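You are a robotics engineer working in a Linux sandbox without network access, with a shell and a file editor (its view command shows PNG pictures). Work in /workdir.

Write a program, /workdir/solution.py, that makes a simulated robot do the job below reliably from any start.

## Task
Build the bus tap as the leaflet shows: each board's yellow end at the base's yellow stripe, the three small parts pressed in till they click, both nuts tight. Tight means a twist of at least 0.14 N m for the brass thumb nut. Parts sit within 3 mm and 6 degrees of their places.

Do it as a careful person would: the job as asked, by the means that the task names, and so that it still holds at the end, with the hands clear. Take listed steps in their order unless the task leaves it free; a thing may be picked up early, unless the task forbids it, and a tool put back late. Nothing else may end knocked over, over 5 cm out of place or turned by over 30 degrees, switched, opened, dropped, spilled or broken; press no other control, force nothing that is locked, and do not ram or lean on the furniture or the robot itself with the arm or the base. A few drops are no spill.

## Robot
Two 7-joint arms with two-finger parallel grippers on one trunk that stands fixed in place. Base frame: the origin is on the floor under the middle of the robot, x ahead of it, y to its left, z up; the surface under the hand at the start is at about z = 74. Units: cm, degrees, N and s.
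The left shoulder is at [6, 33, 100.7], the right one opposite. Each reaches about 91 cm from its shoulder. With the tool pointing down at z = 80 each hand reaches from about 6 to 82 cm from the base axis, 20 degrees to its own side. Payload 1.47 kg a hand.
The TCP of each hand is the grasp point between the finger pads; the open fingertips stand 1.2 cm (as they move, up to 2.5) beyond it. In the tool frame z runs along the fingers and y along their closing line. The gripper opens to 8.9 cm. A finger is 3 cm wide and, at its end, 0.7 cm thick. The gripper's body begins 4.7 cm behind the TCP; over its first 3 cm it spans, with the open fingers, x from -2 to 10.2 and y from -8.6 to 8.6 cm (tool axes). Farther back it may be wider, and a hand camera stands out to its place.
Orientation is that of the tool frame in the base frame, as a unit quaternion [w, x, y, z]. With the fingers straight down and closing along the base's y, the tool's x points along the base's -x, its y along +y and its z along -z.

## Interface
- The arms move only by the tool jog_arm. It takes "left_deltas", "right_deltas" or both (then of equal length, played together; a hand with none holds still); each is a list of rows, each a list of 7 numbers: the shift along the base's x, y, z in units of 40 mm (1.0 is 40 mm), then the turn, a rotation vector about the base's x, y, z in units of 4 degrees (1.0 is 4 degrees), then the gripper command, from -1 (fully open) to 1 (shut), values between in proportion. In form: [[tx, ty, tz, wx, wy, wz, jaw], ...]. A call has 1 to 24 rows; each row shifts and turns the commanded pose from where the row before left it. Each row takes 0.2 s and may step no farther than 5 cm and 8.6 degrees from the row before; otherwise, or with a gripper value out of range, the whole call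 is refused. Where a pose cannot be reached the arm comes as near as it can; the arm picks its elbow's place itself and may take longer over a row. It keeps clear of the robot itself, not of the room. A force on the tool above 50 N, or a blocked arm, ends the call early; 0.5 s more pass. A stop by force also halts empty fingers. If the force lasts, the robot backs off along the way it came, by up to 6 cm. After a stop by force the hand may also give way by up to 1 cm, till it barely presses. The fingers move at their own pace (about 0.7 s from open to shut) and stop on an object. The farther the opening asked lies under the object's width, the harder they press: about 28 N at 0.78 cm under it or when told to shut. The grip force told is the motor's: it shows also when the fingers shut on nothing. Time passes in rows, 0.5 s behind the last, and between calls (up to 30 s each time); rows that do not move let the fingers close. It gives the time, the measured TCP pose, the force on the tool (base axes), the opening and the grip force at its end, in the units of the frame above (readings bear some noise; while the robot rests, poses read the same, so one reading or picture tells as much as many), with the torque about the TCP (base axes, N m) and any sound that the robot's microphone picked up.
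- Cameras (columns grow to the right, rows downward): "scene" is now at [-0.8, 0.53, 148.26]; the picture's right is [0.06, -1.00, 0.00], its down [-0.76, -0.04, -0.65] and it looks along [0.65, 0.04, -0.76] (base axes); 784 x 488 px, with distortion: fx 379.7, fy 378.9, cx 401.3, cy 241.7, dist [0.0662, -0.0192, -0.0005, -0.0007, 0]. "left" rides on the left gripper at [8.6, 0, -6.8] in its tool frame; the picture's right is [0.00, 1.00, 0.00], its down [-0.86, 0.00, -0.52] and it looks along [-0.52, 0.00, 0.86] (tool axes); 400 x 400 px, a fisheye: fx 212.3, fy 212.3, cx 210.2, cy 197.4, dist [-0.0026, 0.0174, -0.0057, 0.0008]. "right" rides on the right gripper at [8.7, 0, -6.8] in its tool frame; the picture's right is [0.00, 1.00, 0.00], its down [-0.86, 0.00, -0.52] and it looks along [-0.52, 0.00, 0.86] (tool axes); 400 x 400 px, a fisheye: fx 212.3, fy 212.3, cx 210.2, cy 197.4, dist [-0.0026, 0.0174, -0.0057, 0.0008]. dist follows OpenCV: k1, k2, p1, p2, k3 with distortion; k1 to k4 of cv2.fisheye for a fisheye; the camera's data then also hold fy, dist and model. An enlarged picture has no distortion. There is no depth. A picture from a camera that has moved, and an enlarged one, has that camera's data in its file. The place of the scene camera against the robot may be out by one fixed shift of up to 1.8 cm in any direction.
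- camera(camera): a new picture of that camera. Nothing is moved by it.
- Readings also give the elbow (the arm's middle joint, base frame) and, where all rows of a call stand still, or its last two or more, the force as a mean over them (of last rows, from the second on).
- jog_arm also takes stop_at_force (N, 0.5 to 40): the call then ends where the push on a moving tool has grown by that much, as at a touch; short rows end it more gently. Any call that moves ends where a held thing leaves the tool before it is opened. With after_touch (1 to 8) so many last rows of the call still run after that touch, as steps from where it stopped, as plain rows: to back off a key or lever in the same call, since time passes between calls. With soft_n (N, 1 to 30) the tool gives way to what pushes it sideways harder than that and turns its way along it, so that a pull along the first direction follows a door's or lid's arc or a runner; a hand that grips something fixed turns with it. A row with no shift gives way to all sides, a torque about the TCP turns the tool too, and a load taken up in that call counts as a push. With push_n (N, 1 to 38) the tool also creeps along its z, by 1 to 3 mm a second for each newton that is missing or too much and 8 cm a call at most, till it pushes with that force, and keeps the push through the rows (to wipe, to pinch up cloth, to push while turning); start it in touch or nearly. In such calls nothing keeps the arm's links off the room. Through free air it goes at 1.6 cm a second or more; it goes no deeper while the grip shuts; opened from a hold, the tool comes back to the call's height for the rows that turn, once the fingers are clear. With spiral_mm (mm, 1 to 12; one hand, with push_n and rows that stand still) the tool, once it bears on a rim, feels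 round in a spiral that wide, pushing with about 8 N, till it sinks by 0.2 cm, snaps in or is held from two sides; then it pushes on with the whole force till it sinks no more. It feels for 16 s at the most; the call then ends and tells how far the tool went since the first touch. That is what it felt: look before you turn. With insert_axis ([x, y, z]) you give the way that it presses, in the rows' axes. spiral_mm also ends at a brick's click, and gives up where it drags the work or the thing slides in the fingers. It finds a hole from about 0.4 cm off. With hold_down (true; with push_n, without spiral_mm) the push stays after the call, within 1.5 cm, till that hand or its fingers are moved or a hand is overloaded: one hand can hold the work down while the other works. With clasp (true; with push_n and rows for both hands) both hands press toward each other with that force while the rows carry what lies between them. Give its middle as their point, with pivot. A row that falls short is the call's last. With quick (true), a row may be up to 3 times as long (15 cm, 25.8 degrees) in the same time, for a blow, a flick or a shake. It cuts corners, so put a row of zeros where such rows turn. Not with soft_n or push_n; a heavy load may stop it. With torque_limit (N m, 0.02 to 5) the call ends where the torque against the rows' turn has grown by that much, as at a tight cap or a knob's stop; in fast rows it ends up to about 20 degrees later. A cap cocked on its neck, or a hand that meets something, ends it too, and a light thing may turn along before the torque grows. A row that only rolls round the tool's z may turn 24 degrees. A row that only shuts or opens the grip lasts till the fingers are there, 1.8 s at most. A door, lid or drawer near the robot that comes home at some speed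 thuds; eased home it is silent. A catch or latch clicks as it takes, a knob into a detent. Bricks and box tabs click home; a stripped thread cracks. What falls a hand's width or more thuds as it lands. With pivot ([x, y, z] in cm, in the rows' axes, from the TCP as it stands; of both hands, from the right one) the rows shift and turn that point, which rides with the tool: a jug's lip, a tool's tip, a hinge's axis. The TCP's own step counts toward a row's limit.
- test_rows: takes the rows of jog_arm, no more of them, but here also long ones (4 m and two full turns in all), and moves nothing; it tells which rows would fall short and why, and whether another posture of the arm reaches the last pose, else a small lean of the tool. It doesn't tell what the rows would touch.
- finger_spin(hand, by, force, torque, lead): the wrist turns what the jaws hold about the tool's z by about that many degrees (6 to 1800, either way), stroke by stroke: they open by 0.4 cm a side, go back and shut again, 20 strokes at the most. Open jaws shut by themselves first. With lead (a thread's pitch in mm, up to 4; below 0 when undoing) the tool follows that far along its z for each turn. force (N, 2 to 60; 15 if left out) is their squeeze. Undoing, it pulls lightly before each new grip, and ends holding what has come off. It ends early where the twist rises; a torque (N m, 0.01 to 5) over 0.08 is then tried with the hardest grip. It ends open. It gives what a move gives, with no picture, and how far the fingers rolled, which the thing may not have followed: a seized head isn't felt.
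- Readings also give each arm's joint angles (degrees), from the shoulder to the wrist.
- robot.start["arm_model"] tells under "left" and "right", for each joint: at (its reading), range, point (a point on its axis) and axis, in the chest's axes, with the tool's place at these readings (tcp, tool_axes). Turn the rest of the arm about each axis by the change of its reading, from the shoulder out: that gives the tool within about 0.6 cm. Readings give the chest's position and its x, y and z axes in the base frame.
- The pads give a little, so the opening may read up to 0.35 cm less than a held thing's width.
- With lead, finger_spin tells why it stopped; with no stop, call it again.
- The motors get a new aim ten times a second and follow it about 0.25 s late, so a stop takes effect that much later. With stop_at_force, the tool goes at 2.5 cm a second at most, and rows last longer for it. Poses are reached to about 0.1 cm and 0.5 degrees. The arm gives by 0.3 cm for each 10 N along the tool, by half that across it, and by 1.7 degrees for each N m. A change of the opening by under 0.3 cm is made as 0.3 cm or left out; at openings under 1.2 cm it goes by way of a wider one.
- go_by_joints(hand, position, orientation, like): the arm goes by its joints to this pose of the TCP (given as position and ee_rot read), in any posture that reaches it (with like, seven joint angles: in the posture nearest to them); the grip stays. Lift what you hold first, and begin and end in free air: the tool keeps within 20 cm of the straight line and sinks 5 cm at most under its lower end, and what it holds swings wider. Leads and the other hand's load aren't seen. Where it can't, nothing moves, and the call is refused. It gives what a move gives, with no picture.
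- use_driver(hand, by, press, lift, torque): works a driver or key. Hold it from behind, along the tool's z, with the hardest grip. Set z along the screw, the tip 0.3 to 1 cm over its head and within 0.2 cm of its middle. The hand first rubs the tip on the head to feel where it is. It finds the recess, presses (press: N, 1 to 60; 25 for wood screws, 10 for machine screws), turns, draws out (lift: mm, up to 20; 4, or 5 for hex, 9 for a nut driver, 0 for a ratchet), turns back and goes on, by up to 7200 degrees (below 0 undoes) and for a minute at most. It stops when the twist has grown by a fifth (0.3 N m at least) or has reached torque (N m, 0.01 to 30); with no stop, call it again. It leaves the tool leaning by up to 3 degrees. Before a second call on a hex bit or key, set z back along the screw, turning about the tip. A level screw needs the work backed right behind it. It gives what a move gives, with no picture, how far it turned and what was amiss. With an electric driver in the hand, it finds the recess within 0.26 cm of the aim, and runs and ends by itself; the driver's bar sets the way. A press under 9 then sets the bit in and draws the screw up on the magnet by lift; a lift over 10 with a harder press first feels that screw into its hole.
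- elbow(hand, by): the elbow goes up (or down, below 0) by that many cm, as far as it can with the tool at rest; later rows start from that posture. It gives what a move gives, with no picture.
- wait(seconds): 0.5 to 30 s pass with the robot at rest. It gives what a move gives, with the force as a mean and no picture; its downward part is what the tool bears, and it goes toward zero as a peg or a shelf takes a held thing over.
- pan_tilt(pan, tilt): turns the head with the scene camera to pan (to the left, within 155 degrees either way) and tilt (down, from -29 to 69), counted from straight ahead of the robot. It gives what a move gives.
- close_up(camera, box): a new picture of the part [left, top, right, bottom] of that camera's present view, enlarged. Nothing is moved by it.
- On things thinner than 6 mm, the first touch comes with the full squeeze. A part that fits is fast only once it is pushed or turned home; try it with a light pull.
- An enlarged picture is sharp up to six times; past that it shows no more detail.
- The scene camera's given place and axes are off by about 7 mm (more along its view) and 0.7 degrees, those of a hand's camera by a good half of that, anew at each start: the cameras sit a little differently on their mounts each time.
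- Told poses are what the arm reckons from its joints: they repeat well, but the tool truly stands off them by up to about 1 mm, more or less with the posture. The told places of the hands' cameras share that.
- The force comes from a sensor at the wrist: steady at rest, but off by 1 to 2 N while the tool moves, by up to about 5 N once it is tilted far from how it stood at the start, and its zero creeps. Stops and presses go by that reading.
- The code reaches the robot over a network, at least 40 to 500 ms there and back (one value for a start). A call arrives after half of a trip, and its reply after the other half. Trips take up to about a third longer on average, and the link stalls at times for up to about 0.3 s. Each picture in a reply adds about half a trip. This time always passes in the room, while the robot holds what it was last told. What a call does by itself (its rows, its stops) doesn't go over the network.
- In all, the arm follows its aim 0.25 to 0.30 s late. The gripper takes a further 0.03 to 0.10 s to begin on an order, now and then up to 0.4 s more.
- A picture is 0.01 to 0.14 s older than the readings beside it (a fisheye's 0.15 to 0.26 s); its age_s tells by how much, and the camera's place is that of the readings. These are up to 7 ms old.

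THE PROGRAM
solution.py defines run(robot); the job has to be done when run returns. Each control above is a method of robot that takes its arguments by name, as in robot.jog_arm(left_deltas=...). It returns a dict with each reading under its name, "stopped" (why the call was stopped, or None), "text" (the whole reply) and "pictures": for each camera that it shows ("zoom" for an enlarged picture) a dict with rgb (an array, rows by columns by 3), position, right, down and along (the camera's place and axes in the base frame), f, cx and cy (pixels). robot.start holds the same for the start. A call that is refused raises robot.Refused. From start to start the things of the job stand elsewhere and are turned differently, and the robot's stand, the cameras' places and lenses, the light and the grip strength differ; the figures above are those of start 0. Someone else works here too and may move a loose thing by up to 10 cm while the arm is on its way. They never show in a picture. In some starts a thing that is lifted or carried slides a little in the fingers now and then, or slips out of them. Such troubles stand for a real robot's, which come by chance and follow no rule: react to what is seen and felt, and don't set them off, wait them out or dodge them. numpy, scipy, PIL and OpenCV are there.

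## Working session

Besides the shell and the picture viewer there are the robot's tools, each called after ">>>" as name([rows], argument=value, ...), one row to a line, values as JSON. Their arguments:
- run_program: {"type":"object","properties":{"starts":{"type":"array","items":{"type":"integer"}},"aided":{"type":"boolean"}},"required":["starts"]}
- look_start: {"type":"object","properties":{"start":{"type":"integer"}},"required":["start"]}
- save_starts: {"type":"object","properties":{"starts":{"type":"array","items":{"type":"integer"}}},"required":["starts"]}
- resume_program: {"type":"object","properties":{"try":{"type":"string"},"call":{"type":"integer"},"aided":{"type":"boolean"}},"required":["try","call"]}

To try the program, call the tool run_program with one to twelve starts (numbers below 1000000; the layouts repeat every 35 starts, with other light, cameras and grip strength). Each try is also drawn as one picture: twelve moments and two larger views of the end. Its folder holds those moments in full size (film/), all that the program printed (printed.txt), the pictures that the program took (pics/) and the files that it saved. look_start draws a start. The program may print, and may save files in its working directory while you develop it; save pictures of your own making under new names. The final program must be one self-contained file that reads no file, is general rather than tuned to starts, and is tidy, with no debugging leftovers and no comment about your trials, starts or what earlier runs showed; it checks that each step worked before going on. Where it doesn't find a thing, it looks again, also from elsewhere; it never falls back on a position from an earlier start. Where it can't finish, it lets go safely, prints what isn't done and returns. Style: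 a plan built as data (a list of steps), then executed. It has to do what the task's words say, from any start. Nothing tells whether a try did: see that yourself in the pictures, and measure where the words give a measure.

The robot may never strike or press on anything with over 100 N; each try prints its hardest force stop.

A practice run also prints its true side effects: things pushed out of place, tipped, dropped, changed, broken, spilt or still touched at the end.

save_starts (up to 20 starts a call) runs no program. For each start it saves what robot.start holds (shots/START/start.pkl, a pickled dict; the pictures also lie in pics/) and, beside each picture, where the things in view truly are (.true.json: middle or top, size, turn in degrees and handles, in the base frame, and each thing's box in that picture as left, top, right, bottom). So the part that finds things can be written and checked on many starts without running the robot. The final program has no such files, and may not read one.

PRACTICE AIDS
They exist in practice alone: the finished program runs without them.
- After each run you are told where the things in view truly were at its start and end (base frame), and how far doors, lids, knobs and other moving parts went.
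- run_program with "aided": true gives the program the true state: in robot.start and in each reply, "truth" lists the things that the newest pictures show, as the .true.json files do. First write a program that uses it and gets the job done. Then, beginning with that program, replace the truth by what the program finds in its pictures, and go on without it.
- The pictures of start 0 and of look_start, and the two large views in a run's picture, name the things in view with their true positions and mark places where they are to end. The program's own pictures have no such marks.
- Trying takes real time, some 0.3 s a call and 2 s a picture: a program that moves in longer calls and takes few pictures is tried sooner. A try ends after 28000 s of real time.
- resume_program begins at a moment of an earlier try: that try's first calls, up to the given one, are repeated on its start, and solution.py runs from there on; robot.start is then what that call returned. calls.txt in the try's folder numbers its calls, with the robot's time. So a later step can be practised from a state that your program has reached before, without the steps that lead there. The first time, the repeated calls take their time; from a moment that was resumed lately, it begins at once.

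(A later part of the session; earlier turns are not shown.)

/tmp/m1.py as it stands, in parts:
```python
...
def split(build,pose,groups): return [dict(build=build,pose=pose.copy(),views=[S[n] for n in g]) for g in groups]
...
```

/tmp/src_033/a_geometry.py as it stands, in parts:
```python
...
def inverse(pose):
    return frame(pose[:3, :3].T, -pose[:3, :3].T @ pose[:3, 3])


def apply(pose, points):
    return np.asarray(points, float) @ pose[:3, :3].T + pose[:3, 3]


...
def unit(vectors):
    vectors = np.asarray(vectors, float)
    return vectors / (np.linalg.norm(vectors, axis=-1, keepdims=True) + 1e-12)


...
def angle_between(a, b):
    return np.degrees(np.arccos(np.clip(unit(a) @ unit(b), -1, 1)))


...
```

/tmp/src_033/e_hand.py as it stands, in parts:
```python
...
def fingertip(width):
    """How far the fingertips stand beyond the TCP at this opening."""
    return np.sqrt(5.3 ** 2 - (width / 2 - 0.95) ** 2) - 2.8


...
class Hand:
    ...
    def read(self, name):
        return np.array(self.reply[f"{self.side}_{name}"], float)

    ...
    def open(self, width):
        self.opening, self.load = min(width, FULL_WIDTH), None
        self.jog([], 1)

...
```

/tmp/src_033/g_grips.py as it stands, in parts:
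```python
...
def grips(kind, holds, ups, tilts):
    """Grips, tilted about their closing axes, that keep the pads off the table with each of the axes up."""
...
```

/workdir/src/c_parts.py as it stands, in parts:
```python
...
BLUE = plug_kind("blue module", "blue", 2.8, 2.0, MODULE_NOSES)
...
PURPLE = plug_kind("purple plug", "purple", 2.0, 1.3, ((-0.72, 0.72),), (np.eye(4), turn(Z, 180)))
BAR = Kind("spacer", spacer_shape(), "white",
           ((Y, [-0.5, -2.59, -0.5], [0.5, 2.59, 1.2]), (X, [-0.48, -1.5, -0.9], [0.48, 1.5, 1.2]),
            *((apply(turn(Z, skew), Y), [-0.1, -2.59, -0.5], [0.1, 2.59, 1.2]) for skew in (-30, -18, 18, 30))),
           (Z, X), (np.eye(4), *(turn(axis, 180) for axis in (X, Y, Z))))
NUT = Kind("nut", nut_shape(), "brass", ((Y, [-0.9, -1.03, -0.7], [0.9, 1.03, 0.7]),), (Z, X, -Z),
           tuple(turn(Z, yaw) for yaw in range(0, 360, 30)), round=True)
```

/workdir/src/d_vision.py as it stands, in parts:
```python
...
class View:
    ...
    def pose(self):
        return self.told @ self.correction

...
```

```bash
cd /workdir; cat src/e_hand.py src/f_table.py
```

```text
# ---------------------------------------------------------------- the hands

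DOWN = frame(np.diag([-1.0, 1.0, -1.0]))
FULL_WIDTH = 8.88
HOME_POSTURE = np.array([30.0, -45.0, -35.0, 130.0, -25.0, 86.0, -140.0])


def fingertip(width):
    """How far the fingertips stand beyond the TCP at this opening."""
    return np.sqrt(5.3 ** 2 - (width / 2 - 0.95) ** 2) - 2.8


def gripper_boxes(width):
    """The gripper as boxes (x0, x1, y0, y1, z0, z1) in the tool frame; the pads come first."""
    tip, pad, knuckle = fingertip(width), width / 2, 5.2 + 0.39 * width
    finger = [(-1.5, 1.5, pad, pad + 0.7, tip - 3.9, tip),
              (-0.8, 0.8, pad + 0.7, pad + 1.3, tip - 3.9, tip - 0.8),
              (-1.1, 1.1, pad, (pad + 1.3 + knuckle) / 2, -3.0, tip - 3.6),
              (-1.1, 1.1, pad, knuckle, -7.7, -2.9)]
    boxes = [box for x0, x1, y0, y1, z0, z1 in finger
             for box in ((x0, x1, y0, y1, z0, z1), (x0, x1, -y1, -y0, z0, z1))]
    return boxes + [(-2, 2, -4.9, 4.9, -12, -4.7), (-5.2, -2, -3, 3, -11.5, -7.5), (2, 10.4, -2.3, 2.3, -11, -5.7)]


@functools.lru_cache(None)
def gripper_screen(width):
    """What the gripper hides from its own camera."""
    shape = Shape()
    for box in gripper_boxes(width)[:4]:
        shape.solid(oblong(*box[:4]), *box[4:])
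    return shape


@functools.lru_cache(None)
def gripper_points(width):
    """Points all over the gripper's skin, and the room that each of them needs."""
    points, room = [], []
    for index, box in enumerate(gripper_boxes(width)):
        low, high = np.array(box).reshape(3, 2).T
        step = 0.5 if index < 4 else 1.2
        grid = np.array(list(itertools.product(
            *(np.linspace(a, b, int(np.ceil((b - a) / step)) + 1) for a, b in zip(low, high)))))
        grid = grid[((grid < low + 1e-6) | (grid > high - 1e-6)).any(1)]
        points.append(grid)
        room.append(np.full(len(grid), index >= 4))
    return np.vstack(points), np.concatenate(room)


def way(start, goal, wind=0, step=4.0, angle=8.0):
    """Poses in steps from start to goal, with so many more full turns about the vertical."""
    change = goal[:3, :3] @ start[:3, :3].T
    quaternion = Rotation.from_matrix(change).as_quat()
    yaw = (np.degrees(2 * np.arctan2(*quaternion[2:])) + 180) % 360 - 180 + 360 * wind
    lean = as_step(turn(Z, -yaw) @ frame(change))
    stride = goal[:3, 3] - start[:3, 3]
    count = int(np.ceil(max(1, np.linalg.norm(stride) / step,
                            np.hypot(yaw, np.degrees(np.linalg.norm(lean))) / angle)))
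    return [frame((turn(Z, yaw * share) @ nudge(lean * share) @ start)[:3, :3], start[:3, 3] + share * stride)
            for share in np.arange(1, count + 1) / count]


class Arm:
    """The kinematics of one arm."""

    def __init__(self, model, chest):
        self.zero = np.array(model["at"], float)
        self.low, self.high = np.array(model["range"], float).T
        self.points = apply(chest, model["point"])
        self.axes = unit(np.array(model["axis"]) @ chest[:3, :3].T)
        self.crosses = np.array([np.cross(np.eye(3), axis) for axis in self.axes])
        self.tool = chest @ frame(orthonormal(np.array(model["tool_axes"], float).T), model["tcp"])

    def forward(self, angles):
        """The tool's pose, and each joint's place and axis."""
        turns = np.radians(angles - self.zero)[:, None, None]
        joints = np.tile(np.eye(4), (7, 1, 1))
        joints[:, :3, :3] += np.sin(turns) * self.crosses + (1 - np.cos(turns)) * (self.crosses @ self.crosses)
        joints[:, :3, 3] = self.points - np.einsum("nij,nj->ni", joints[:, :3, :3], self.points)
        chain = np.array(list(itertools.accumulate(joints, np.matmul)))
        return (chain[-1] @ self.tool, np.einsum("nij,nj->ni", chain[:, :3, :3], self.points) + chain[:, :3, 3],
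                np.einsum("nij,nj->ni", chain[:, :3, :3], self.axes))

    def follow(self, angles, poses):
        """The joint angles after passing through the poses, and by how much the last is missed."""
        angles = np.array(angles, float)
        for goal, rounds in zip(poses, [2] * (len(poses) - 1) + [10]):
            for _ in range(rounds):
                tool, points, axes = self.forward(angles)
                error = np.r_[20 * cv2.Rodrigues(goal[:3, :3] @ tool[:3, :3].T)[0].ravel(),
                              goal[:3, 3] - tool[:3, 3]]
                if np.linalg.norm(error) < 0.05:
                    break
                slopes = np.vstack([20 * axes.T, np.cross(axes, tool[:3, 3] - points).T])
                change = np.degrees(slopes.T @ np.linalg.solve(slopes @ slopes.T + 2 * np.eye(6), error))
                angles += change * min(1, 25 / abs(change[:6]).max(initial=1))
        return angles, np.linalg.norm(error)

    def strain(self, angles):
        """How near a posture is to the joints' limits, a stretched elbow or a straight wrist."""
        spare = np.minimum(angles - self.low, self.high - angles)
        spare -= [0, 0, 0, 10, 0, 0, 15]
        if spare.min() < 8:
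            return np.inf
        return (ramp(spare, 35, 8) ** 2).sum() + ramp(angles[5], 35, 5) ** 2

    def skin(self, angles):
        """Points on the lower side of the forearm and the wrist."""
        points = self.forward(angles)[1]
        centres = np.vstack([np.linspace(points[3], points[4], 6), np.linspace(points[4], points[6], 3)])
        around = np.vstack([[-Z], np.c_[ring(0, 0, 1, 6), np.zeros(6)], np.c_[ring(0, 0, 0.7, 6), np.full(6, -0.7)]])
        return (centres[:, None] + 5.0 * around).reshape(-1, 3)


@dataclass
class Load:
    """A part in a hand: its pose in the tool frame, and how wide it is between the pads."""
    kind: Kind
    pose: np.ndarray
    width: float


class Hand:
    """One arm with its gripper and its camera."""

    def __init__(self, robot, side):
        self.robot, self.side, self.reply = robot, side, robot.start
        self.sign = 1 if side == "left" else -1
        start = robot.start
        self.arm = Arm(start["arm_model"][side], frame(np.array(start["chest axes"]).T, start["chest position"]))
        self.home = shift(34, 48 * self.sign, 104) @ turn(Z, 30 * self.sign) @ DOWN
        self.posture = self.arm.follow(HOME_POSTURE, way(self.arm.forward(HOME_POSTURE)[0], self.home))[0]
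        self.fisheye = start["pictures"][side]
        self.lens = inverse(self.pose) @ told_pose(self.fisheye)
        self.correction = np.eye(4)
        self.opening, self.load = FULL_WIDTH, None

    def read(self, name):
        return np.array(self.reply[f"{self.side}_{name}"], float)

    @property
    def pose(self):
        return frame(Rotation.from_quat(np.roll(self.read("ee_rot"), -1)).as_matrix(), self.read("position"))

    @property
    def width(self):
        return round(self.load.width if self.load else float(self.read("width")), 1)

    @property
    def away(self):
        return gap(self.pose, self.home)[0] > 2

    def facing(self, point, distance, attitude):
        """The tool's pose, in this attitude, from which its camera sees the point past the fingers."""
        return shift(*point) @ attitude @ shift(*-(self.lens[:3, 3] + distance * unit([-0.4, 0, 0.917])))

    def posture_at(self, pose):
        """The joint angles with which the arm, coming from home, takes this pose; None if it can't."""
        angles, miss = self.arm.follow(self.posture, way(self.home, pose, step=20, angle=45))
        angles[6] = (angles[6] + 180) % 360 - 180
        return angles if miss < 0.15 else None

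    def order(self, control, **arguments):
        """Call one of the robot's controls; returns why it stopped, if it did."""
        try:
            self.reply = getattr(self.robot, control)(**arguments)
        except self.robot.Refused as refusal:
            raise Refusal(f"the robot refused a move ({refusal})") from refusal
        stopped = self.reply["stopped"]
        if self.load and self.opening == 0 and (
                self.read("width") < self.load.width - 0.6 or "left the tool" in (stopped or "")):
            name, self.load = self.load.kind.name, None
            raise Trouble(f"the {name} slipped out of the fingers")
        return stopped

    def rows(self, poses, still=0):
        poses, jaw = [self.pose, *poses], 1 - 2 * self.opening / FULL_WIDTH
        rows = [[*(b[:3, 3] - a[:3, 3]) / 4, *np.degrees(as_step(frame(b[:3, :3] @ a[:3, :3].T))[:3]) / 4, jaw]
                for a, b in zip(poses, poses[1:])]
        return np.array(rows + [[0] * 6 + [jaw]] * still, float).tolist()

    def jog(self, poses, still=0, **options):
        """Pass through the poses, then stay for so many rows; returns why it stopped, if it did."""
        rows = self.rows(poses, still)
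        for first in range(0, len(rows), 24):
            stopped = self.order("jog_arm", **{f"{self.side}_deltas": rows[first:first + 24]}, **options)
            if stopped:
                return stopped
        return None

    def reaches(self, poses):
        """Whether the robot expects to pass through the poses."""
        rows = self.rows(poses[::-(1 + len(poses) // 24)][::-1])
        return "fall short" not in self.robot.test_rows(**{f"{self.side}_deltas": rows})["text"]

    def route(self, goals, limit=180):
        """The poses through the goals, turning the way round that keeps the last joint within the limit."""
        start, angles, poses = self.pose, self.read("joint angles"), []
        for goal in goals:
            angles = self.arm.follow(angles, way(start, goal, step=8, angle=20))[0]
            over = int(np.sign(angles[6])) if abs(angles[6]) > limit else 0
            angles[6] -= 360 * over
            poses += way(start, goal, -self.sign * over)
            start = goal
        return poses

    def follow(self, poses, within=1.0):
        """Move through free air."""
        stopped = self.jog(poses, 2)
        distance, angle = gap(self.pose, poses[-1])
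        if stopped or distance > within or angle > 4 * within:
            raise Trouble(f"the {self.side} hand did not get where it should ({stopped or 'it fell short'})")

    def go(self, goal):
        self.follow(way(self.pose, goal))

    def feel(self, goal, force=4.0, step=0.5):
        """Move gently; returns whether the hand met something on the way."""
        return bool(self.jog(way(self.pose, goal, step=step, angle=2), 2, stop_at_force=force))

    def settle(self, goal, within=0.03):
        """Correct small errors of the pose."""
        for _ in range(3):
            distance, angle = gap(self.pose, goal)
            if distance < within and angle < 0.3:
                break
            self.go(goal)

    def push(self, force, direction, rows, **options):
        """Push with a force for so many rows; returns whether a click was heard."""
        self.jog([], rows, push_n=force, insert_axis=direction.tolist(), **options)
        return any(sound in (self.reply.get("heard") or "") for sound in ("snap", "click"))

    def press(self, force, direction, rows=10):
        """Push straight, giving way to the sides."""
        return self.push(force, direction, rows, soft_n=2)

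    def seek(self, force, direction):
        """Feel round for the hole, then push."""
        return self.push(force, direction, 2, spiral_mm=4)

    def spin(self, degrees, squeeze, torque):
        """Screw on what is between the pads; returns whether the twist rose."""
        self.load = None
        stopped = self.order("finger_spin", hand=self.side, by=degrees, force=squeeze, torque=torque, lead=NUT_PITCH)
        self.opening = self.width
        return "twist" in (stopped or "")

    def open(self, width):
        self.opening, self.load = min(width, FULL_WIDTH), None
        self.jog([], 1)

    def shut(self):
        self.opening = 0
        self.jog([], 1)

    def go_home(self):
        """Go to the place beside the work, and take up the posture that leaves most freedom."""
        if self.away and self.jog(self.route([self.home])):
            raise Trouble(f"the {self.side} hand was stopped on its way")
        if self.away or abs(self.read("joint angles") - self.posture).max() > 12:
            quaternion = np.roll(Rotation.from_matrix(self.home[:3, :3]).as_quat(), 1)
            with contextlib.suppress(Refusal):
                self.order("go_by_joints", hand=self.side, position=self.home[:3, 3].tolist(),
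                           orientation=quaternion.tolist(), like=self.posture.tolist())

    def measure_load(self, view):
        """See how the part sits between the pads."""
        load, tool = self.load, self.pose
        pose = held_pose(load.kind, view, tool, tool @ load.pose, apply(tool, (fingertip(load.width) - 0.4) * Z))
        if pose is None:
            raise Trouble(f"the {load.kind.name} does not sit in the fingers as it should")
        load.pose = inverse(tool) @ pose

    def look(self, point, radius):
        """An enlarged picture of what lies within the radius of a point."""
        ray = apply(inverse(self.pose @ self.lens), point)
        lens, size = self.fisheye, np.array(self.fisheye["rgb"].shape[1::-1])
        middle = [lens["cx"], lens["cy"]] + lens["f"] * unit(ray[:2]) * np.arccos(unit(ray)[2])
        half = max(lens["f"] * np.arctan(radius / np.linalg.norm(ray)), 34)
        middle = np.clip(middle, half, size - half)
        box = [int(edge) for edge in (*(middle - half), *(middle + half))]
        picture = self.robot.close_up(camera=self.side, box=box)["pictures"]["zoom"]
        screen = gripper_screen(round(self.width + (0.3 if self.load else 0), 1)).moved(self.pose)
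        return View(picture["rgb"], picture["f"], (picture["cx"], picture["cy"]), told_pose(picture),
                    self.correction, screen)


# ---------------------------------------------------------------- what stands on the table

CELL, CORNER, CELLS = 0.25, np.array([15.0, -70.0]), (380, 580)
GRID = CORNER + CELL * np.moveaxis(np.indices(CELLS), 0, -1)
WORK_AREA = oblong(30, 98, -48, 54)
LOW_CLUTTER, BATTERY_HEIGHT, LEAFLET_HEIGHT = 2.6, 8.0, 27.0


def disc(radius):
    return cv2.getStructuringElement(cv2.MORPH_ELLIPSE, (2 * int(radius) + 1,) * 2)


def under(heights, points):
    """A height map's values under the points."""
    cells = np.clip(np.rint((points[..., :2] - CORNER) / CELL).astype(int), 0, np.array(CELLS) - 1)
    return heights[cells[..., 0], cells[..., 1]]


def from_above(view, mask, z, outside=0):
    """A picture's mask as it falls on the grid at the height z."""
    plane = inverse(view.pose)[:3] @ [[0, CELL, CORNER[0]], [CELL, 0, CORNER[1]], [0, 0, z], [0, 0, 1]]
    lens = np.array([[view.focal, 0, view.centre[0]], [0, view.focal, view.centre[1]], [0, 0, 1]])
    flat = cv2.warpPerspective(mask.astype(np.uint8), lens @ plane, CELLS[::-1], borderValue=outside,
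                               flags=cv2.INTER_NEAREST | cv2.WARP_INVERSE_MAP)
    return flat > 0


def hull(view, mask, table):
    """For each cell, how high a thing could stand there that stays within the mask."""
    standing, heights = from_above(view, mask, table + 0.3), np.zeros(CELLS, np.float32)
    for level in np.arange(0.3, BATTERY_HEIGHT, 0.4):
        standing &= from_above(view, mask, table + level, outside=1)
        heights[standing] = level + 0.3
    return heights


class Head:
    """The head camera, whose errors are learnt from places that the hand cameras measured."""

    def __init__(self, robot):
        self.robot, self.correction, self.white, self.landmarks = robot, np.eye(4), None, []
        robot.pan_tilt(pan=0, tilt=52)
        self.picture = robot.camera(camera="scene")["pictures"]["scene"]
        self.told = told_pose(self.picture)

    def look(self, outline, z):
        """An enlarged picture of a stretch of the table."""
        local = apply(inverse(self.told @ self.correction), np.c_[outline, np.full(len(outline), z)])
        pixels = [self.picture["cx"], self.picture["cy"]] + self.picture["f"] * local[:, :2] / local[:, 2:]
        pixels = np.clip(pixels, 0, self.picture["rgb"].shape[1::-1])
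        box = [int(edge) for edge in (*pixels.min(0), *pixels.max(0))]
        picture = self.robot.close_up(camera="scene", box=box)["pictures"]["zoom"]
        lens = picture["f"], (picture["cx"], picture["cy"]), told_pose(picture), self.correction
        if self.white is None:
            sheets = leaflets(View(picture["rgb"], *lens), z)
            self.white = np.percentile(picture["rgb"][sheets], 75, axis=0) if sheets.any() else np.ones(3)
        return View(whitened(picture["rgb"], self.white), *lens)

    def learn(self, view, seemed, measured):
        """Take in that what seemed to lie at one place in the view lies at another."""
        if angle_between(seemed - view.eye, measured - view.eye) > 2.5:
            return
        self.landmarks.append((unit(apply(inverse(view.pose), seemed)), measured))
        rays, places = map(np.array, zip(*self.landmarks))

        def errors(step):
            misses = unit(apply(inverse(self.told @ nudge(step)), places)) - rays
            misses[-1] *= 2
            return np.r_[misses.ravel() / 0.003, step / np.repeat([0.012, 1.2], 3)]

        self.correction = nudge(optimize.least_squares(errors, np.zeros(6), loss="soft_l1", x_scale="jac").x)


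def leaflets(view, table):
    """Which pixels show the big white sheets that stand at the back; their lower ends may lie in shade."""
    saturation, value, scale = view.hsv[..., 1], view.hsv[..., 2], view.scale([65, 0, table])
    pale = saturation < 0.2

    def sheets(brightness):
        white = pale & (value > brightness * np.percentile(value[pale], 90))
        white = cv2.morphologyEx(white.astype(np.uint8), cv2.MORPH_CLOSE, disc(2))
        white = ndimage.binary_fill_holes(np.pad(white, ((1, 0), (1, 1)), constant_values=1))[1:, 1:-1]
        wide = np.ones((int(4 * scale), int(7 * scale)), np.uint8)
        return cv2.morphologyEx(white.astype(np.uint8), cv2.MORPH_OPEN, wide) > 0

    labels, _ = ndimage.label(sheets(0.78))
    downwards = [[0, 0, 0], [0, 1, 0], [0, 1, 0]]
    return ndimage.binary_dilation(np.isin(labels, labels[0][labels[0] > 0]), downwards, int(8 * scale), sheets(0.66))


def candidates(kind, view, table, barred):
    """Poses at which the kind may lie, outside the barred pixels; the likeliest come first."""
    tint, clutter = view.tint(kind.colour).copy(), view.clutter()
    scale = view.scale(view.on_level(view.size / 2, table))
    if kind.colour == "white":
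        tint -= cv2.morphologyEx(tint, cv2.MORPH_OPEN, disc(1.6 * scale))
    tint = cv2.GaussianBlur(tint * ~barred, (0, 0), 0.5 * scale)
    peaks = np.argwhere((tint == cv2.dilate(tint, disc(1.5 * scale))) & (tint > 0.08))
    places = view.on_level(peaks[np.argsort(-tint[tuple(peaks.T)]), ::-1], table + 1.2)
    places = places[((places[:, :2] > WORK_AREA[0] - 4) & (places[:, :2] < WORK_AREA[2] + 4)).all(1)]
    anchor = kind.shape.spots[kind.shape.colours == kind.colour, :3].mean(0)
    resting, found = kind.resting(table, 15 if kind.size > 4 else 30), []
    for place in places[:45]:
        poses = [shift(*(place - apply(pose, anchor))[:2]) @ pose for pose in resting]
        score, pose = search(kind.shape, poses, [view], 1.0 + 0.15 * kind.size)[0]
        own, near, far = (view.silhouette(kind.shape, pose, margin) for margin in (0, 0.5, 1.2))
        alone = (clutter & own).sum() / max(own.sum(), 1) - (clutter & far & ~near).sum() / max((far & ~near).sum(), 1)
        if (barred & own).sum() < 0.8 * own.sum():
            found.append((score + alone / max(kind.size, 3), pose))
    kept = []
    for _, pose in sorted(found, key=lambda result: -result[0]):
        if all(gap(pose, other)[0] > 0.4 * kind.size for other in kept):
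            kept.append(pose)
    return kept


class Space:
    """What is in the hands' way, as height maps made from a picture of the whole work area."""

    def __init__(self, view, table, shunned, work=None, wanted=None):
        """Shunned tool poses led to trouble; work is the assembly; wanted are the pixels of a part to be taken."""
        self.table, self.cruise, self.shunned = table, table + 10.5, shunned
        clutter, sheets, scale = view.clutter(), leaflets(view, table), view.scale([65, 0, table])
        behind = np.cumsum(np.cumsum(from_above(view, sheets, table), 0) > 0, 0) * CELL
        leaning = np.minimum(2.0 * behind + (behind > 0), LEAFLET_HEIGHT).astype(np.float32)
        leaning = np.maximum(leaning, cv2.dilate(leaning * (leaning > 6), np.ones((1, 9), np.uint8)))
        teal = cv2.morphologyEx((view.tint("teal") > 0.3).astype(np.uint8), cv2.MORPH_OPEN, disc(0.3 * scale))
        teal = cv2.morphologyEx(teal, cv2.MORPH_CLOSE, disc(0.5 * scale))
        batteries = np.mean([from_above(view, teal, table + level) for level in np.linspace(2.2, 5.8, 10)], 0) > 0.55
        self.fixed = table + np.maximum(leaning, np.float32(BATTERY_HEIGHT) * batteries)
        self.solid = self.fixed.copy()
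        if work is not None:
            clutter &= ~view.silhouette(work, np.eye(4), 0)
            near = np.linalg.norm(GRID - work.corners.mean(0)[:2], axis=2) < 10
            self.solid[near] = np.maximum(self.solid[near], work.tops(GRID[near]))
        self.loose = hull(view, clutter & ~sheets & (True if wanted is None else ~wanted), table)
        self.maps = {at_work: (cv2.dilate(heights, disc(1)), cv2.dilate(heights, disc(3)) + 0.5)
                     for at_work, heights in ((True, self.fixed), (False, self.solid))}
        taken = (self.loose > 0) | (self.solid > table)
        self.room = cv2.distanceTransform((~taken).astype(np.uint8), cv2.DIST_L2, 5) * CELL

    def blocks(self, pose, width, at_work=False):
        """Whether the gripper would hit the table, a leaflet, a battery or (unless at work) the assembly."""
        points, bulky = gripper_points(round(width, 1))
        points, (close, wide) = apply(pose, points), self.maps[at_work]
        return (points[:, 2] < np.where(bulky, under(wide, points), under(close, points) - 0.1)).any()

    def effort(self, hand, pose, width, at_work=False):
        """How awkward and how risky a pose is for a hand; infinite where it won't do."""
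        if self.blocks(pose, width, at_work):
            return np.inf
        angles = hand.posture_at(pose)
        if angles is None:
            return np.inf
        skin = hand.arm.skin(angles)
        lifted, miss = hand.arm.follow(angles, [shift(z=np.clip(self.cruise + 4 - pose[2, 3], 0, 9)) @ pose])
        if miss > 0.15 or (skin[:, 2] < under(self.maps[False][1], skin)).any():
            return np.inf
        points = apply(pose, gripper_points(round(width, 1))[0])
        height, loose = points[:, 2] - self.table, under(self.loose, points)
        risk = 0.06 * (height < np.minimum(loose, LOW_CLUTTER)).sum() + 0.01 * (height < loose).sum()
        risk += 2.5 * sum(np.hypot(*(inverse(pose) @ other)[:2, 3]) < 1.5 and gap(pose, other)[1] < 20
                          for other in self.shunned)
        return max(hand.arm.strain(angles), hand.arm.strain(lifted)) + risk

    def lifted(self, hand, pose):
        """The pose, raised till gripper and load pass over the assembly and the batteries."""
        points = gripper_points(hand.width)[0]
        if hand.load:
            points = np.vstack([points, apply(hand.load.pose, hand.load.kind.shape.corners)])
        return shift(z=max(0, self.cruise - apply(pose, points)[:, 2].min())) @ pose

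    def travel(self, hand, goal):
        """Rise, cross over, and come down to the goal, as far as the height of free air; False if it can't."""
        ends = [self.lifted(hand, pose) for pose in (hand.pose, goal)]
        tilt = max(angle_between(pose[:3, 2], -Z) for pose in ends)
        if tilt > 27 or any(self.blocks(pose, hand.width) for pose in hand.route(ends)[::2]):
            upright = [turned_in_place(swing(pose[:3, 2], -Z), pose) for pose in ends]
            ends[1:1] = [self.lifted(hand, shift(min(0, 58 - pose[0, 3])) @ pose) for pose in upright]
        route = next(filter(hand.reaches, (hand.route(ends, limit) for limit in (180, 140, 220))), None)
        if route:
            hand.follow(route, within=2.5)
        return bool(route)

    def viewpoint(self, hands, point, distance, slant, unlike=None):
        """The best hand and pose to look at a point from this distance, at about that slant."""
        options = []
        for hand, yaw, pitch in itertools.product(hands, range(0, 360, 30), (-30, -10, 12, 35)):
            pose = hand.facing(point, distance, turn(Z, yaw) @ DOWN @ turn(Y, pitch))
            sight = apply(pose, hand.lens[:3, 3]) - point
            cost = (abs(angle_between(sight, Z) - slant) / 15 + gap(hand.pose, pose)[1] / 400
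                    + abs(point[1] - 33 * hand.sign) / 40 + (0 if hand.away else 0.2))
            if unlike is not None:
                cost += 3 * ramp(angle_between(sight, unlike.eye - point), 40, 15)
            options.append((cost, hand, self.lifted(hand, pose)))
        return cheapest(options, lambda hand, pose: self.effort(hand, pose, hand.width))


def cheapest(options, more):
    """Of options (cost, ...), the best once more(...) is added to its cost; None if none will do."""
    best = None
    for cost, *option in sorted(options, key=lambda option: option[0]):
        if best and cost >= best[0]:
            break
        cost += more(*option)
        if cost < (best[0] if best else np.inf):
            best = (cost, *option)
    return best
```

```bash
cd /workdir; cat dev/make.sh dev/mkflip.py dev/flip.py; cat > /tmp/gr.py <<'EOF'
import sys
src=''.join(open(f'/workdir/src/{n}.py').read()+'\n' for n in 'a_geometry b_shape c_parts d_vision e_hand f_table g_grips h_job'.split())
exec(src)
def cover(g):
    zs=np.linspace(-0.4,0.7,111)
    P=apply(inverse(g.pose),np.c_[0*zs,0*zs,zs]); tip=fingertip(g.width)
    dx=np.maximum(abs(P[:,0])-1.1,0); dz=np.maximum(P[:,2]-(tip-0.4),0)
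    d=0.4-np.hypot(dx,dz)
    return (d>0).sum()/100, (d>0.15).sum()/100
if __name__=='__main__':
  for up,nxt in ((-Z,X),(X,Z)):
    for lean in (0,15,20):
        n=unit(nxt*np.cos(np.radians(lean))+up*np.sin(np.radians(lean)))
        print('up',up,'lean',lean)
        for g in grips(NUT,NUT.holds,[up,n],(-60,-55,-50,-45,-40,-35,-30,30,35,40,45,50,55,60))[::4]:
            print('   tilt %.0f/%.0f cost %.2f cover %s'%(angle_between(g.pose[:3,2],-up),angle_between(g.pose[:3,2],-n),g.cost,cover(g)))
  for kind in (BLUE,PURPLE,BAR):
    for up in kind.rests[1:]:
        nxt=Z if up[2]>-0.5 else X
        print(kind.name,up,sorted(set(round(g.cost,2) for g in grips(kind,kind.holds,[up,nxt],(-60,-55,-35,-30,30,35,55,60))))[:8])
EOF
python3 /tmp/gr.py
```

```text
#!/bin/bash
# usage: make.sh [limit]   (dev build with trace) ; make.sh final
cd /workdir
if [ "$1" = final ]; then cat src/[a-z]_*.py > solution.py; else (cat src/[a-z]_*.py dev/trace.py; echo "LIMIT = ${1:-0}"; echo "ATTEMPTS = ${2:-6}") > solution.py; fi
python3 -c "import ast;ast.parse(open('solution.py').read())" && wc -l solution.py
import sys,pickle,subprocess
subprocess.run('dev/make.sh 0 3',shell=True)
sc={}
for a in sys.argv[1:]:
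    n,s=a.split('=')
    sc[tuple(pickle.load(open(f'/workdir/shots/{n}/start.pkl','rb'))['left_position'])]=s
open('solution.py','a').write(open('dev/flip.py').read()+'SCEN = {'+', '.join(f'{k}: {v}' for k,v in sc.items())+'}\n')

def _near(b, kind):
    for p in Bench.loose_parts(b, kind, False):
        if 'pose' not in _S or all(np.linalg.norm(p[:2,3]-q) > 2 for q in _S['others']): yield p
def _tip(b, kind, path):
    b.free_hands(); b.survey(); _say('===== tip')
    pose = next(_near(b, kind))
    if 'pose' not in _S:
        _S['others'] = [np.array(t['centre'][:2]) for t in b.hands[0].robot.start['truth'] if kind is NUT and 'thumb' in t['name'] and np.linalg.norm(np.array(t['centre'][:2])-pose[:2,3]) > 2]; _S['pose'] = pose
    for _ in range(5):
        b.map_space(kind, pose)
        P = Planner(b.space, b.hands, kind)
        pose, up = kind.tidied(pose)
        if up @ path[-1] > 0.5: return
        next_up = Z if abs(up[1]) > 0.5 else X if abs(up[2]) > 0.5 else path[-1]
        choices = grips(kind, kind.holds, [up, next_up], (-60,-55,-35,-30,30,35,55,60))
        ends = [(c, P.lying(next_up, place, yaw)) for c, place in P.spots(3) for yaw in range(0,360,45)]
        t = P.transfer(choices, ways_round(kind,pose,up), ends)
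        if not t:
            t = P.transfer(grips(kind, kind.holds, [up], (0,)), ways_round(kind,pose,up), P.staged(up, P.spots(2), choices))
        _say('TIP', kind.name, up, next_up, t.cost, t.grip.cost, t.grip.width, _tp(t.start @ t.grip.pose), _tp(t.end @ t.grip.pose))
        b.pick(t, kind); b.put_down(t.hand, t.end)
        pose = b.inspect(kind, t.end)
        _say('TIPPED', _p(t.end), _p(pose))
        if pose is None: raise Trouble('not at rest')
    raise Trouble('many moves')
def _run(robot):
    b = Builder(robot); b.find_base()
    kind, up = SCEN[tuple(robot.start['left_position'])]
    print('tipped', persevere(_tip, b, kind, [up]))
    step = Step(Builder.stack, kind, (1.5, 0, 4.5))
    b.loose_parts = lambda kind, dropped: _near(b, kind)
    def again():
        b.free_hands(); b.survey(); _say('===== fetch'); b.fetch(step)
    print('fetched', persevere(again))
    b.finish()
up [-0. -0. -1.] lean 0
   tilt 60/30 cost 1.82 cover (np.float64(0.07), np.float64(0.0))
   tilt 55/35 cost 1.85 cover (np.float64(0.05), np.float64(0.0))
   tilt 50/40 cost 1.90 cover (np.float64(0.0), np.float64(0.0))
   tilt 45/45 cost 1.90 cover (np.float64(0.0), np.float64(0.0))
   tilt 40/50 cost 1.83 cover (np.float64(0.0), np.float64(0.0))
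   tilt 35/55 cost 1.83 cover (np.float64(0.0), np.float64(0.0))
   tilt 30/60 cost 1.81 cover (np.float64(0.13), np.float64(0.0))
up [-0. -0. -1.] lean 15
   tilt 60/15 cost 0.37 cover (np.float64(0.93), np.float64(0.76))
   tilt 60/15 cost 0.37 cover (np.float64(0.93), np.float64(0.76))
   tilt 55/20 cost 0.39 cover (np.float64(0.9), np.float64(0.72))
   tilt 55/20 cost 0.39 cover (np.float64(0.9), np.float64(0.72))
   tilt 50/25 cost 0.57 cover (np.float64(0.65), np.float64(0.42))
   tilt 50/25 cost 0.57 cover (np.float64(0.65), np.float64(0.42))
   tilt 45/30 cost 0.54 cover (np.float64(0.56), np.float64(0.35))
   tilt 40/35 cost 0.65 cover (np.float64(0.31), np.float64(0.11))
   tilt 35/40 cost 0.55 cover (np.float64(0.43), np.float64(0.25))
   tilt 30/45 cost 0.56 cover (np.float64(0.33), np.float64(0.16))
up [-0. -0. -1.] lean 20
   tilt 60/10 cost 0.37 cover (np.float64(0.93), np.float64(0.76))
   tilt 60/10 cost 0.37 cover (np.float64(0.93), np.float64(0.76))
   tilt 55/15 cost 0.35 cover (np.float64(0.93), np.float64(0.77))
   tilt 55/15 cost 0.35 cover (np.float64(0.93), np.float64(0.77))
   tilt 50/20 cost 0.35 cover (np.float64(0.91), np.float64(0.74))
   tilt 50/20 cost 0.35 cover (np.float64(0.91), np.float64(0.74))
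   tilt 45/25 cost 0.53 cover (np.float64(0.68), np.float64(0.47))
   tilt 45/25 cost 0.53 cover (np.float64(0.68), np.float64(0.47))
   tilt 40/30 cost 0.47 cover (np.float64(0.64), np.float64(0.44))
   tilt 40/30 cost 0.47 cover (np.float64(0.64), np.float64(0.44))
   tilt 35/35 cost 0.55 cover (np.float64(0.43), np.float64(0.25))
   tilt 30/40 cost 0.49 cover (np.float64(0.5), np.float64(0.33))
up [1. 0. 0.] lean 0
   tilt 60/30 cost 1.81 cover (np.float64(0.43), np.float64(0.26))
   tilt 55/35 cost 1.83 cover (np.float64(0.3), np.float64(0.11))
   tilt 50/40 cost 1.83 cover (np.float64(0.28), np.float64(0.08))
   tilt 45/45 cost 1.90 cover (np.float64(0.25), np.float64(0.04))
   tilt 40/50 cost 1.90 cover (np.float64(0.21), np.float64(0.0))
   tilt 35/55 cost 1.85 cover (np.float64(0.35), np.float64(0.09))
   tilt 30/60 cost 1.82 cover (np.float64(0.37), np.float64(0.07))
up [1. 0. 0.] lean 15
   tilt 60/15 cost 0.37 cover (np.float64(1.02), np.float64(0.85))
   tilt 60/15 cost 0.37 cover (np.float64(1.02), np.float64(0.85))
   tilt 55/20 cost 0.48 cover (np.float64(0.82), np.float64(0.64))
   tilt 50/25 cost 0.47 cover (np.float64(0.84), np.float64(0.64))
   tilt 45/30 cost 0.52 cover (np.float64(0.68), np.float64(0.46))
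   tilt 40/35 cost 0.48 cover (np.float64(0.74), np.float64(0.5))
   tilt 35/40 cost 0.57 cover (np.float64(0.71), np.float64(0.45))
   tilt 30/45 cost 0.52 cover (np.float64(0.81), np.float64(0.51))
up [1. 0. 0.] lean 20
   tilt 60/10 cost 0.18 cover (np.float64(1.11), np.float64(1.07))
   tilt 60/10 cost 1.38 cover (np.float64(0.56), np.float64(0.38))
   tilt 60/10 cost 0.78 cover (np.float64(0.9), np.float64(0.73))
   tilt 55/15 cost 0.33 cover (np.float64(1.1), np.float64(0.91))
   tilt 55/15 cost 0.33 cover (np.float64(1.1), np.float64(0.91))
   tilt 50/20 cost 0.38 cover (np.float64(0.96), np.float64(0.76))
   tilt 50/20 cost 0.38 cover (np.float64(0.96), np.float64(0.76))
   tilt 45/25 cost 0.43 cover (np.float64(0.92), np.float64(0.7))
   tilt 40/30 cost 0.40 cover (np.float64(0.87), np.float64(0.63))
   tilt 35/35 cost 0.43 cover (np.float64(0.83), np.float64(0.57))
   tilt 30/40 cost 0.43 cover (np.float64(1.0), np.float64(0.7))
blue module [0. 1. 0.] [np.float64(0.32), np.float64(0.36), np.float64(0.43), np.float64(0.48), np.float64(0.82), np.float64(0.86), np.float64(0.92), np.float64(0.93)]
blue module [-0. -1. -0.] [np.float64(0.32), np.float64(0.36), np.float64(0.43), np.float64(0.48), np.float64(0.82), np.float64(0.86), np.float64(0.92), np.float64(0.93)]
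blue module [1. 0. 0.] [np.float64(0.07), np.float64(0.08), np.float64(0.16), np.float64(0.19), np.float64(0.57), np.float64(0.66), np.float64(0.68), np.float64(0.69)]
blue module [-1. -0. -0.] [np.float64(0.07), np.float64(0.08), np.float64(0.16), np.float64(0.19), np.float64(0.57), np.float64(0.66), np.float64(0.68), np.float64(0.69)]
blue module [-0. -0. -1.] [np.float64(0.54), np.float64(0.73), np.float64(1.04), np.float64(1.14), np.float64(1.23), np.float64(1.64), np.float64(1.66), np.float64(1.75)]
purple plug [0. 1. 0.] [np.float64(0.57), np.float64(0.76), np.float64(1.07), np.float64(1.17), np.float64(1.26), np.float64(1.66), np.float64(1.67), np.float64(1.79)]
purple plug [-0. -1. -0.] [np.float64(0.57), np.float64(0.76), np.float64(1.07), np.float64(1.17), np.float64(1.26), np.float64(1.66), np.float64(1.67), np.float64(1.79)]
purple plug [1. 0. 0.] [np.float64(0.32), np.float64(0.36), np.float64(0.43), np.float64(0.48), np.float64(0.82), np.float64(0.86), np.float64(0.92), np.float64(0.93)]
purple plug [-1. -0. -0.] [np.float64(0.32), np.float64(0.36), np.float64(0.43), np.float64(0.48), np.float64(0.82), np.float64(0.86), np.float64(0.92), np.float64(0.93)]
purple plug [-0. -0. -1.] [np.float64(1.9), np.float64(1.93), np.float64(1.94), np.float64(1.98), np.float64(2.4), np.float64(2.43), np.float64(2.44), np.float64(2.48)]
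spacer [1. 0. 0.] [np.float64(0.54), np.float64(0.59), np.float64(0.6), np.float64(0.69), np.float64(1.04), np.float64(1.09), np.float64(1.1), np.float64(1.14)]
```

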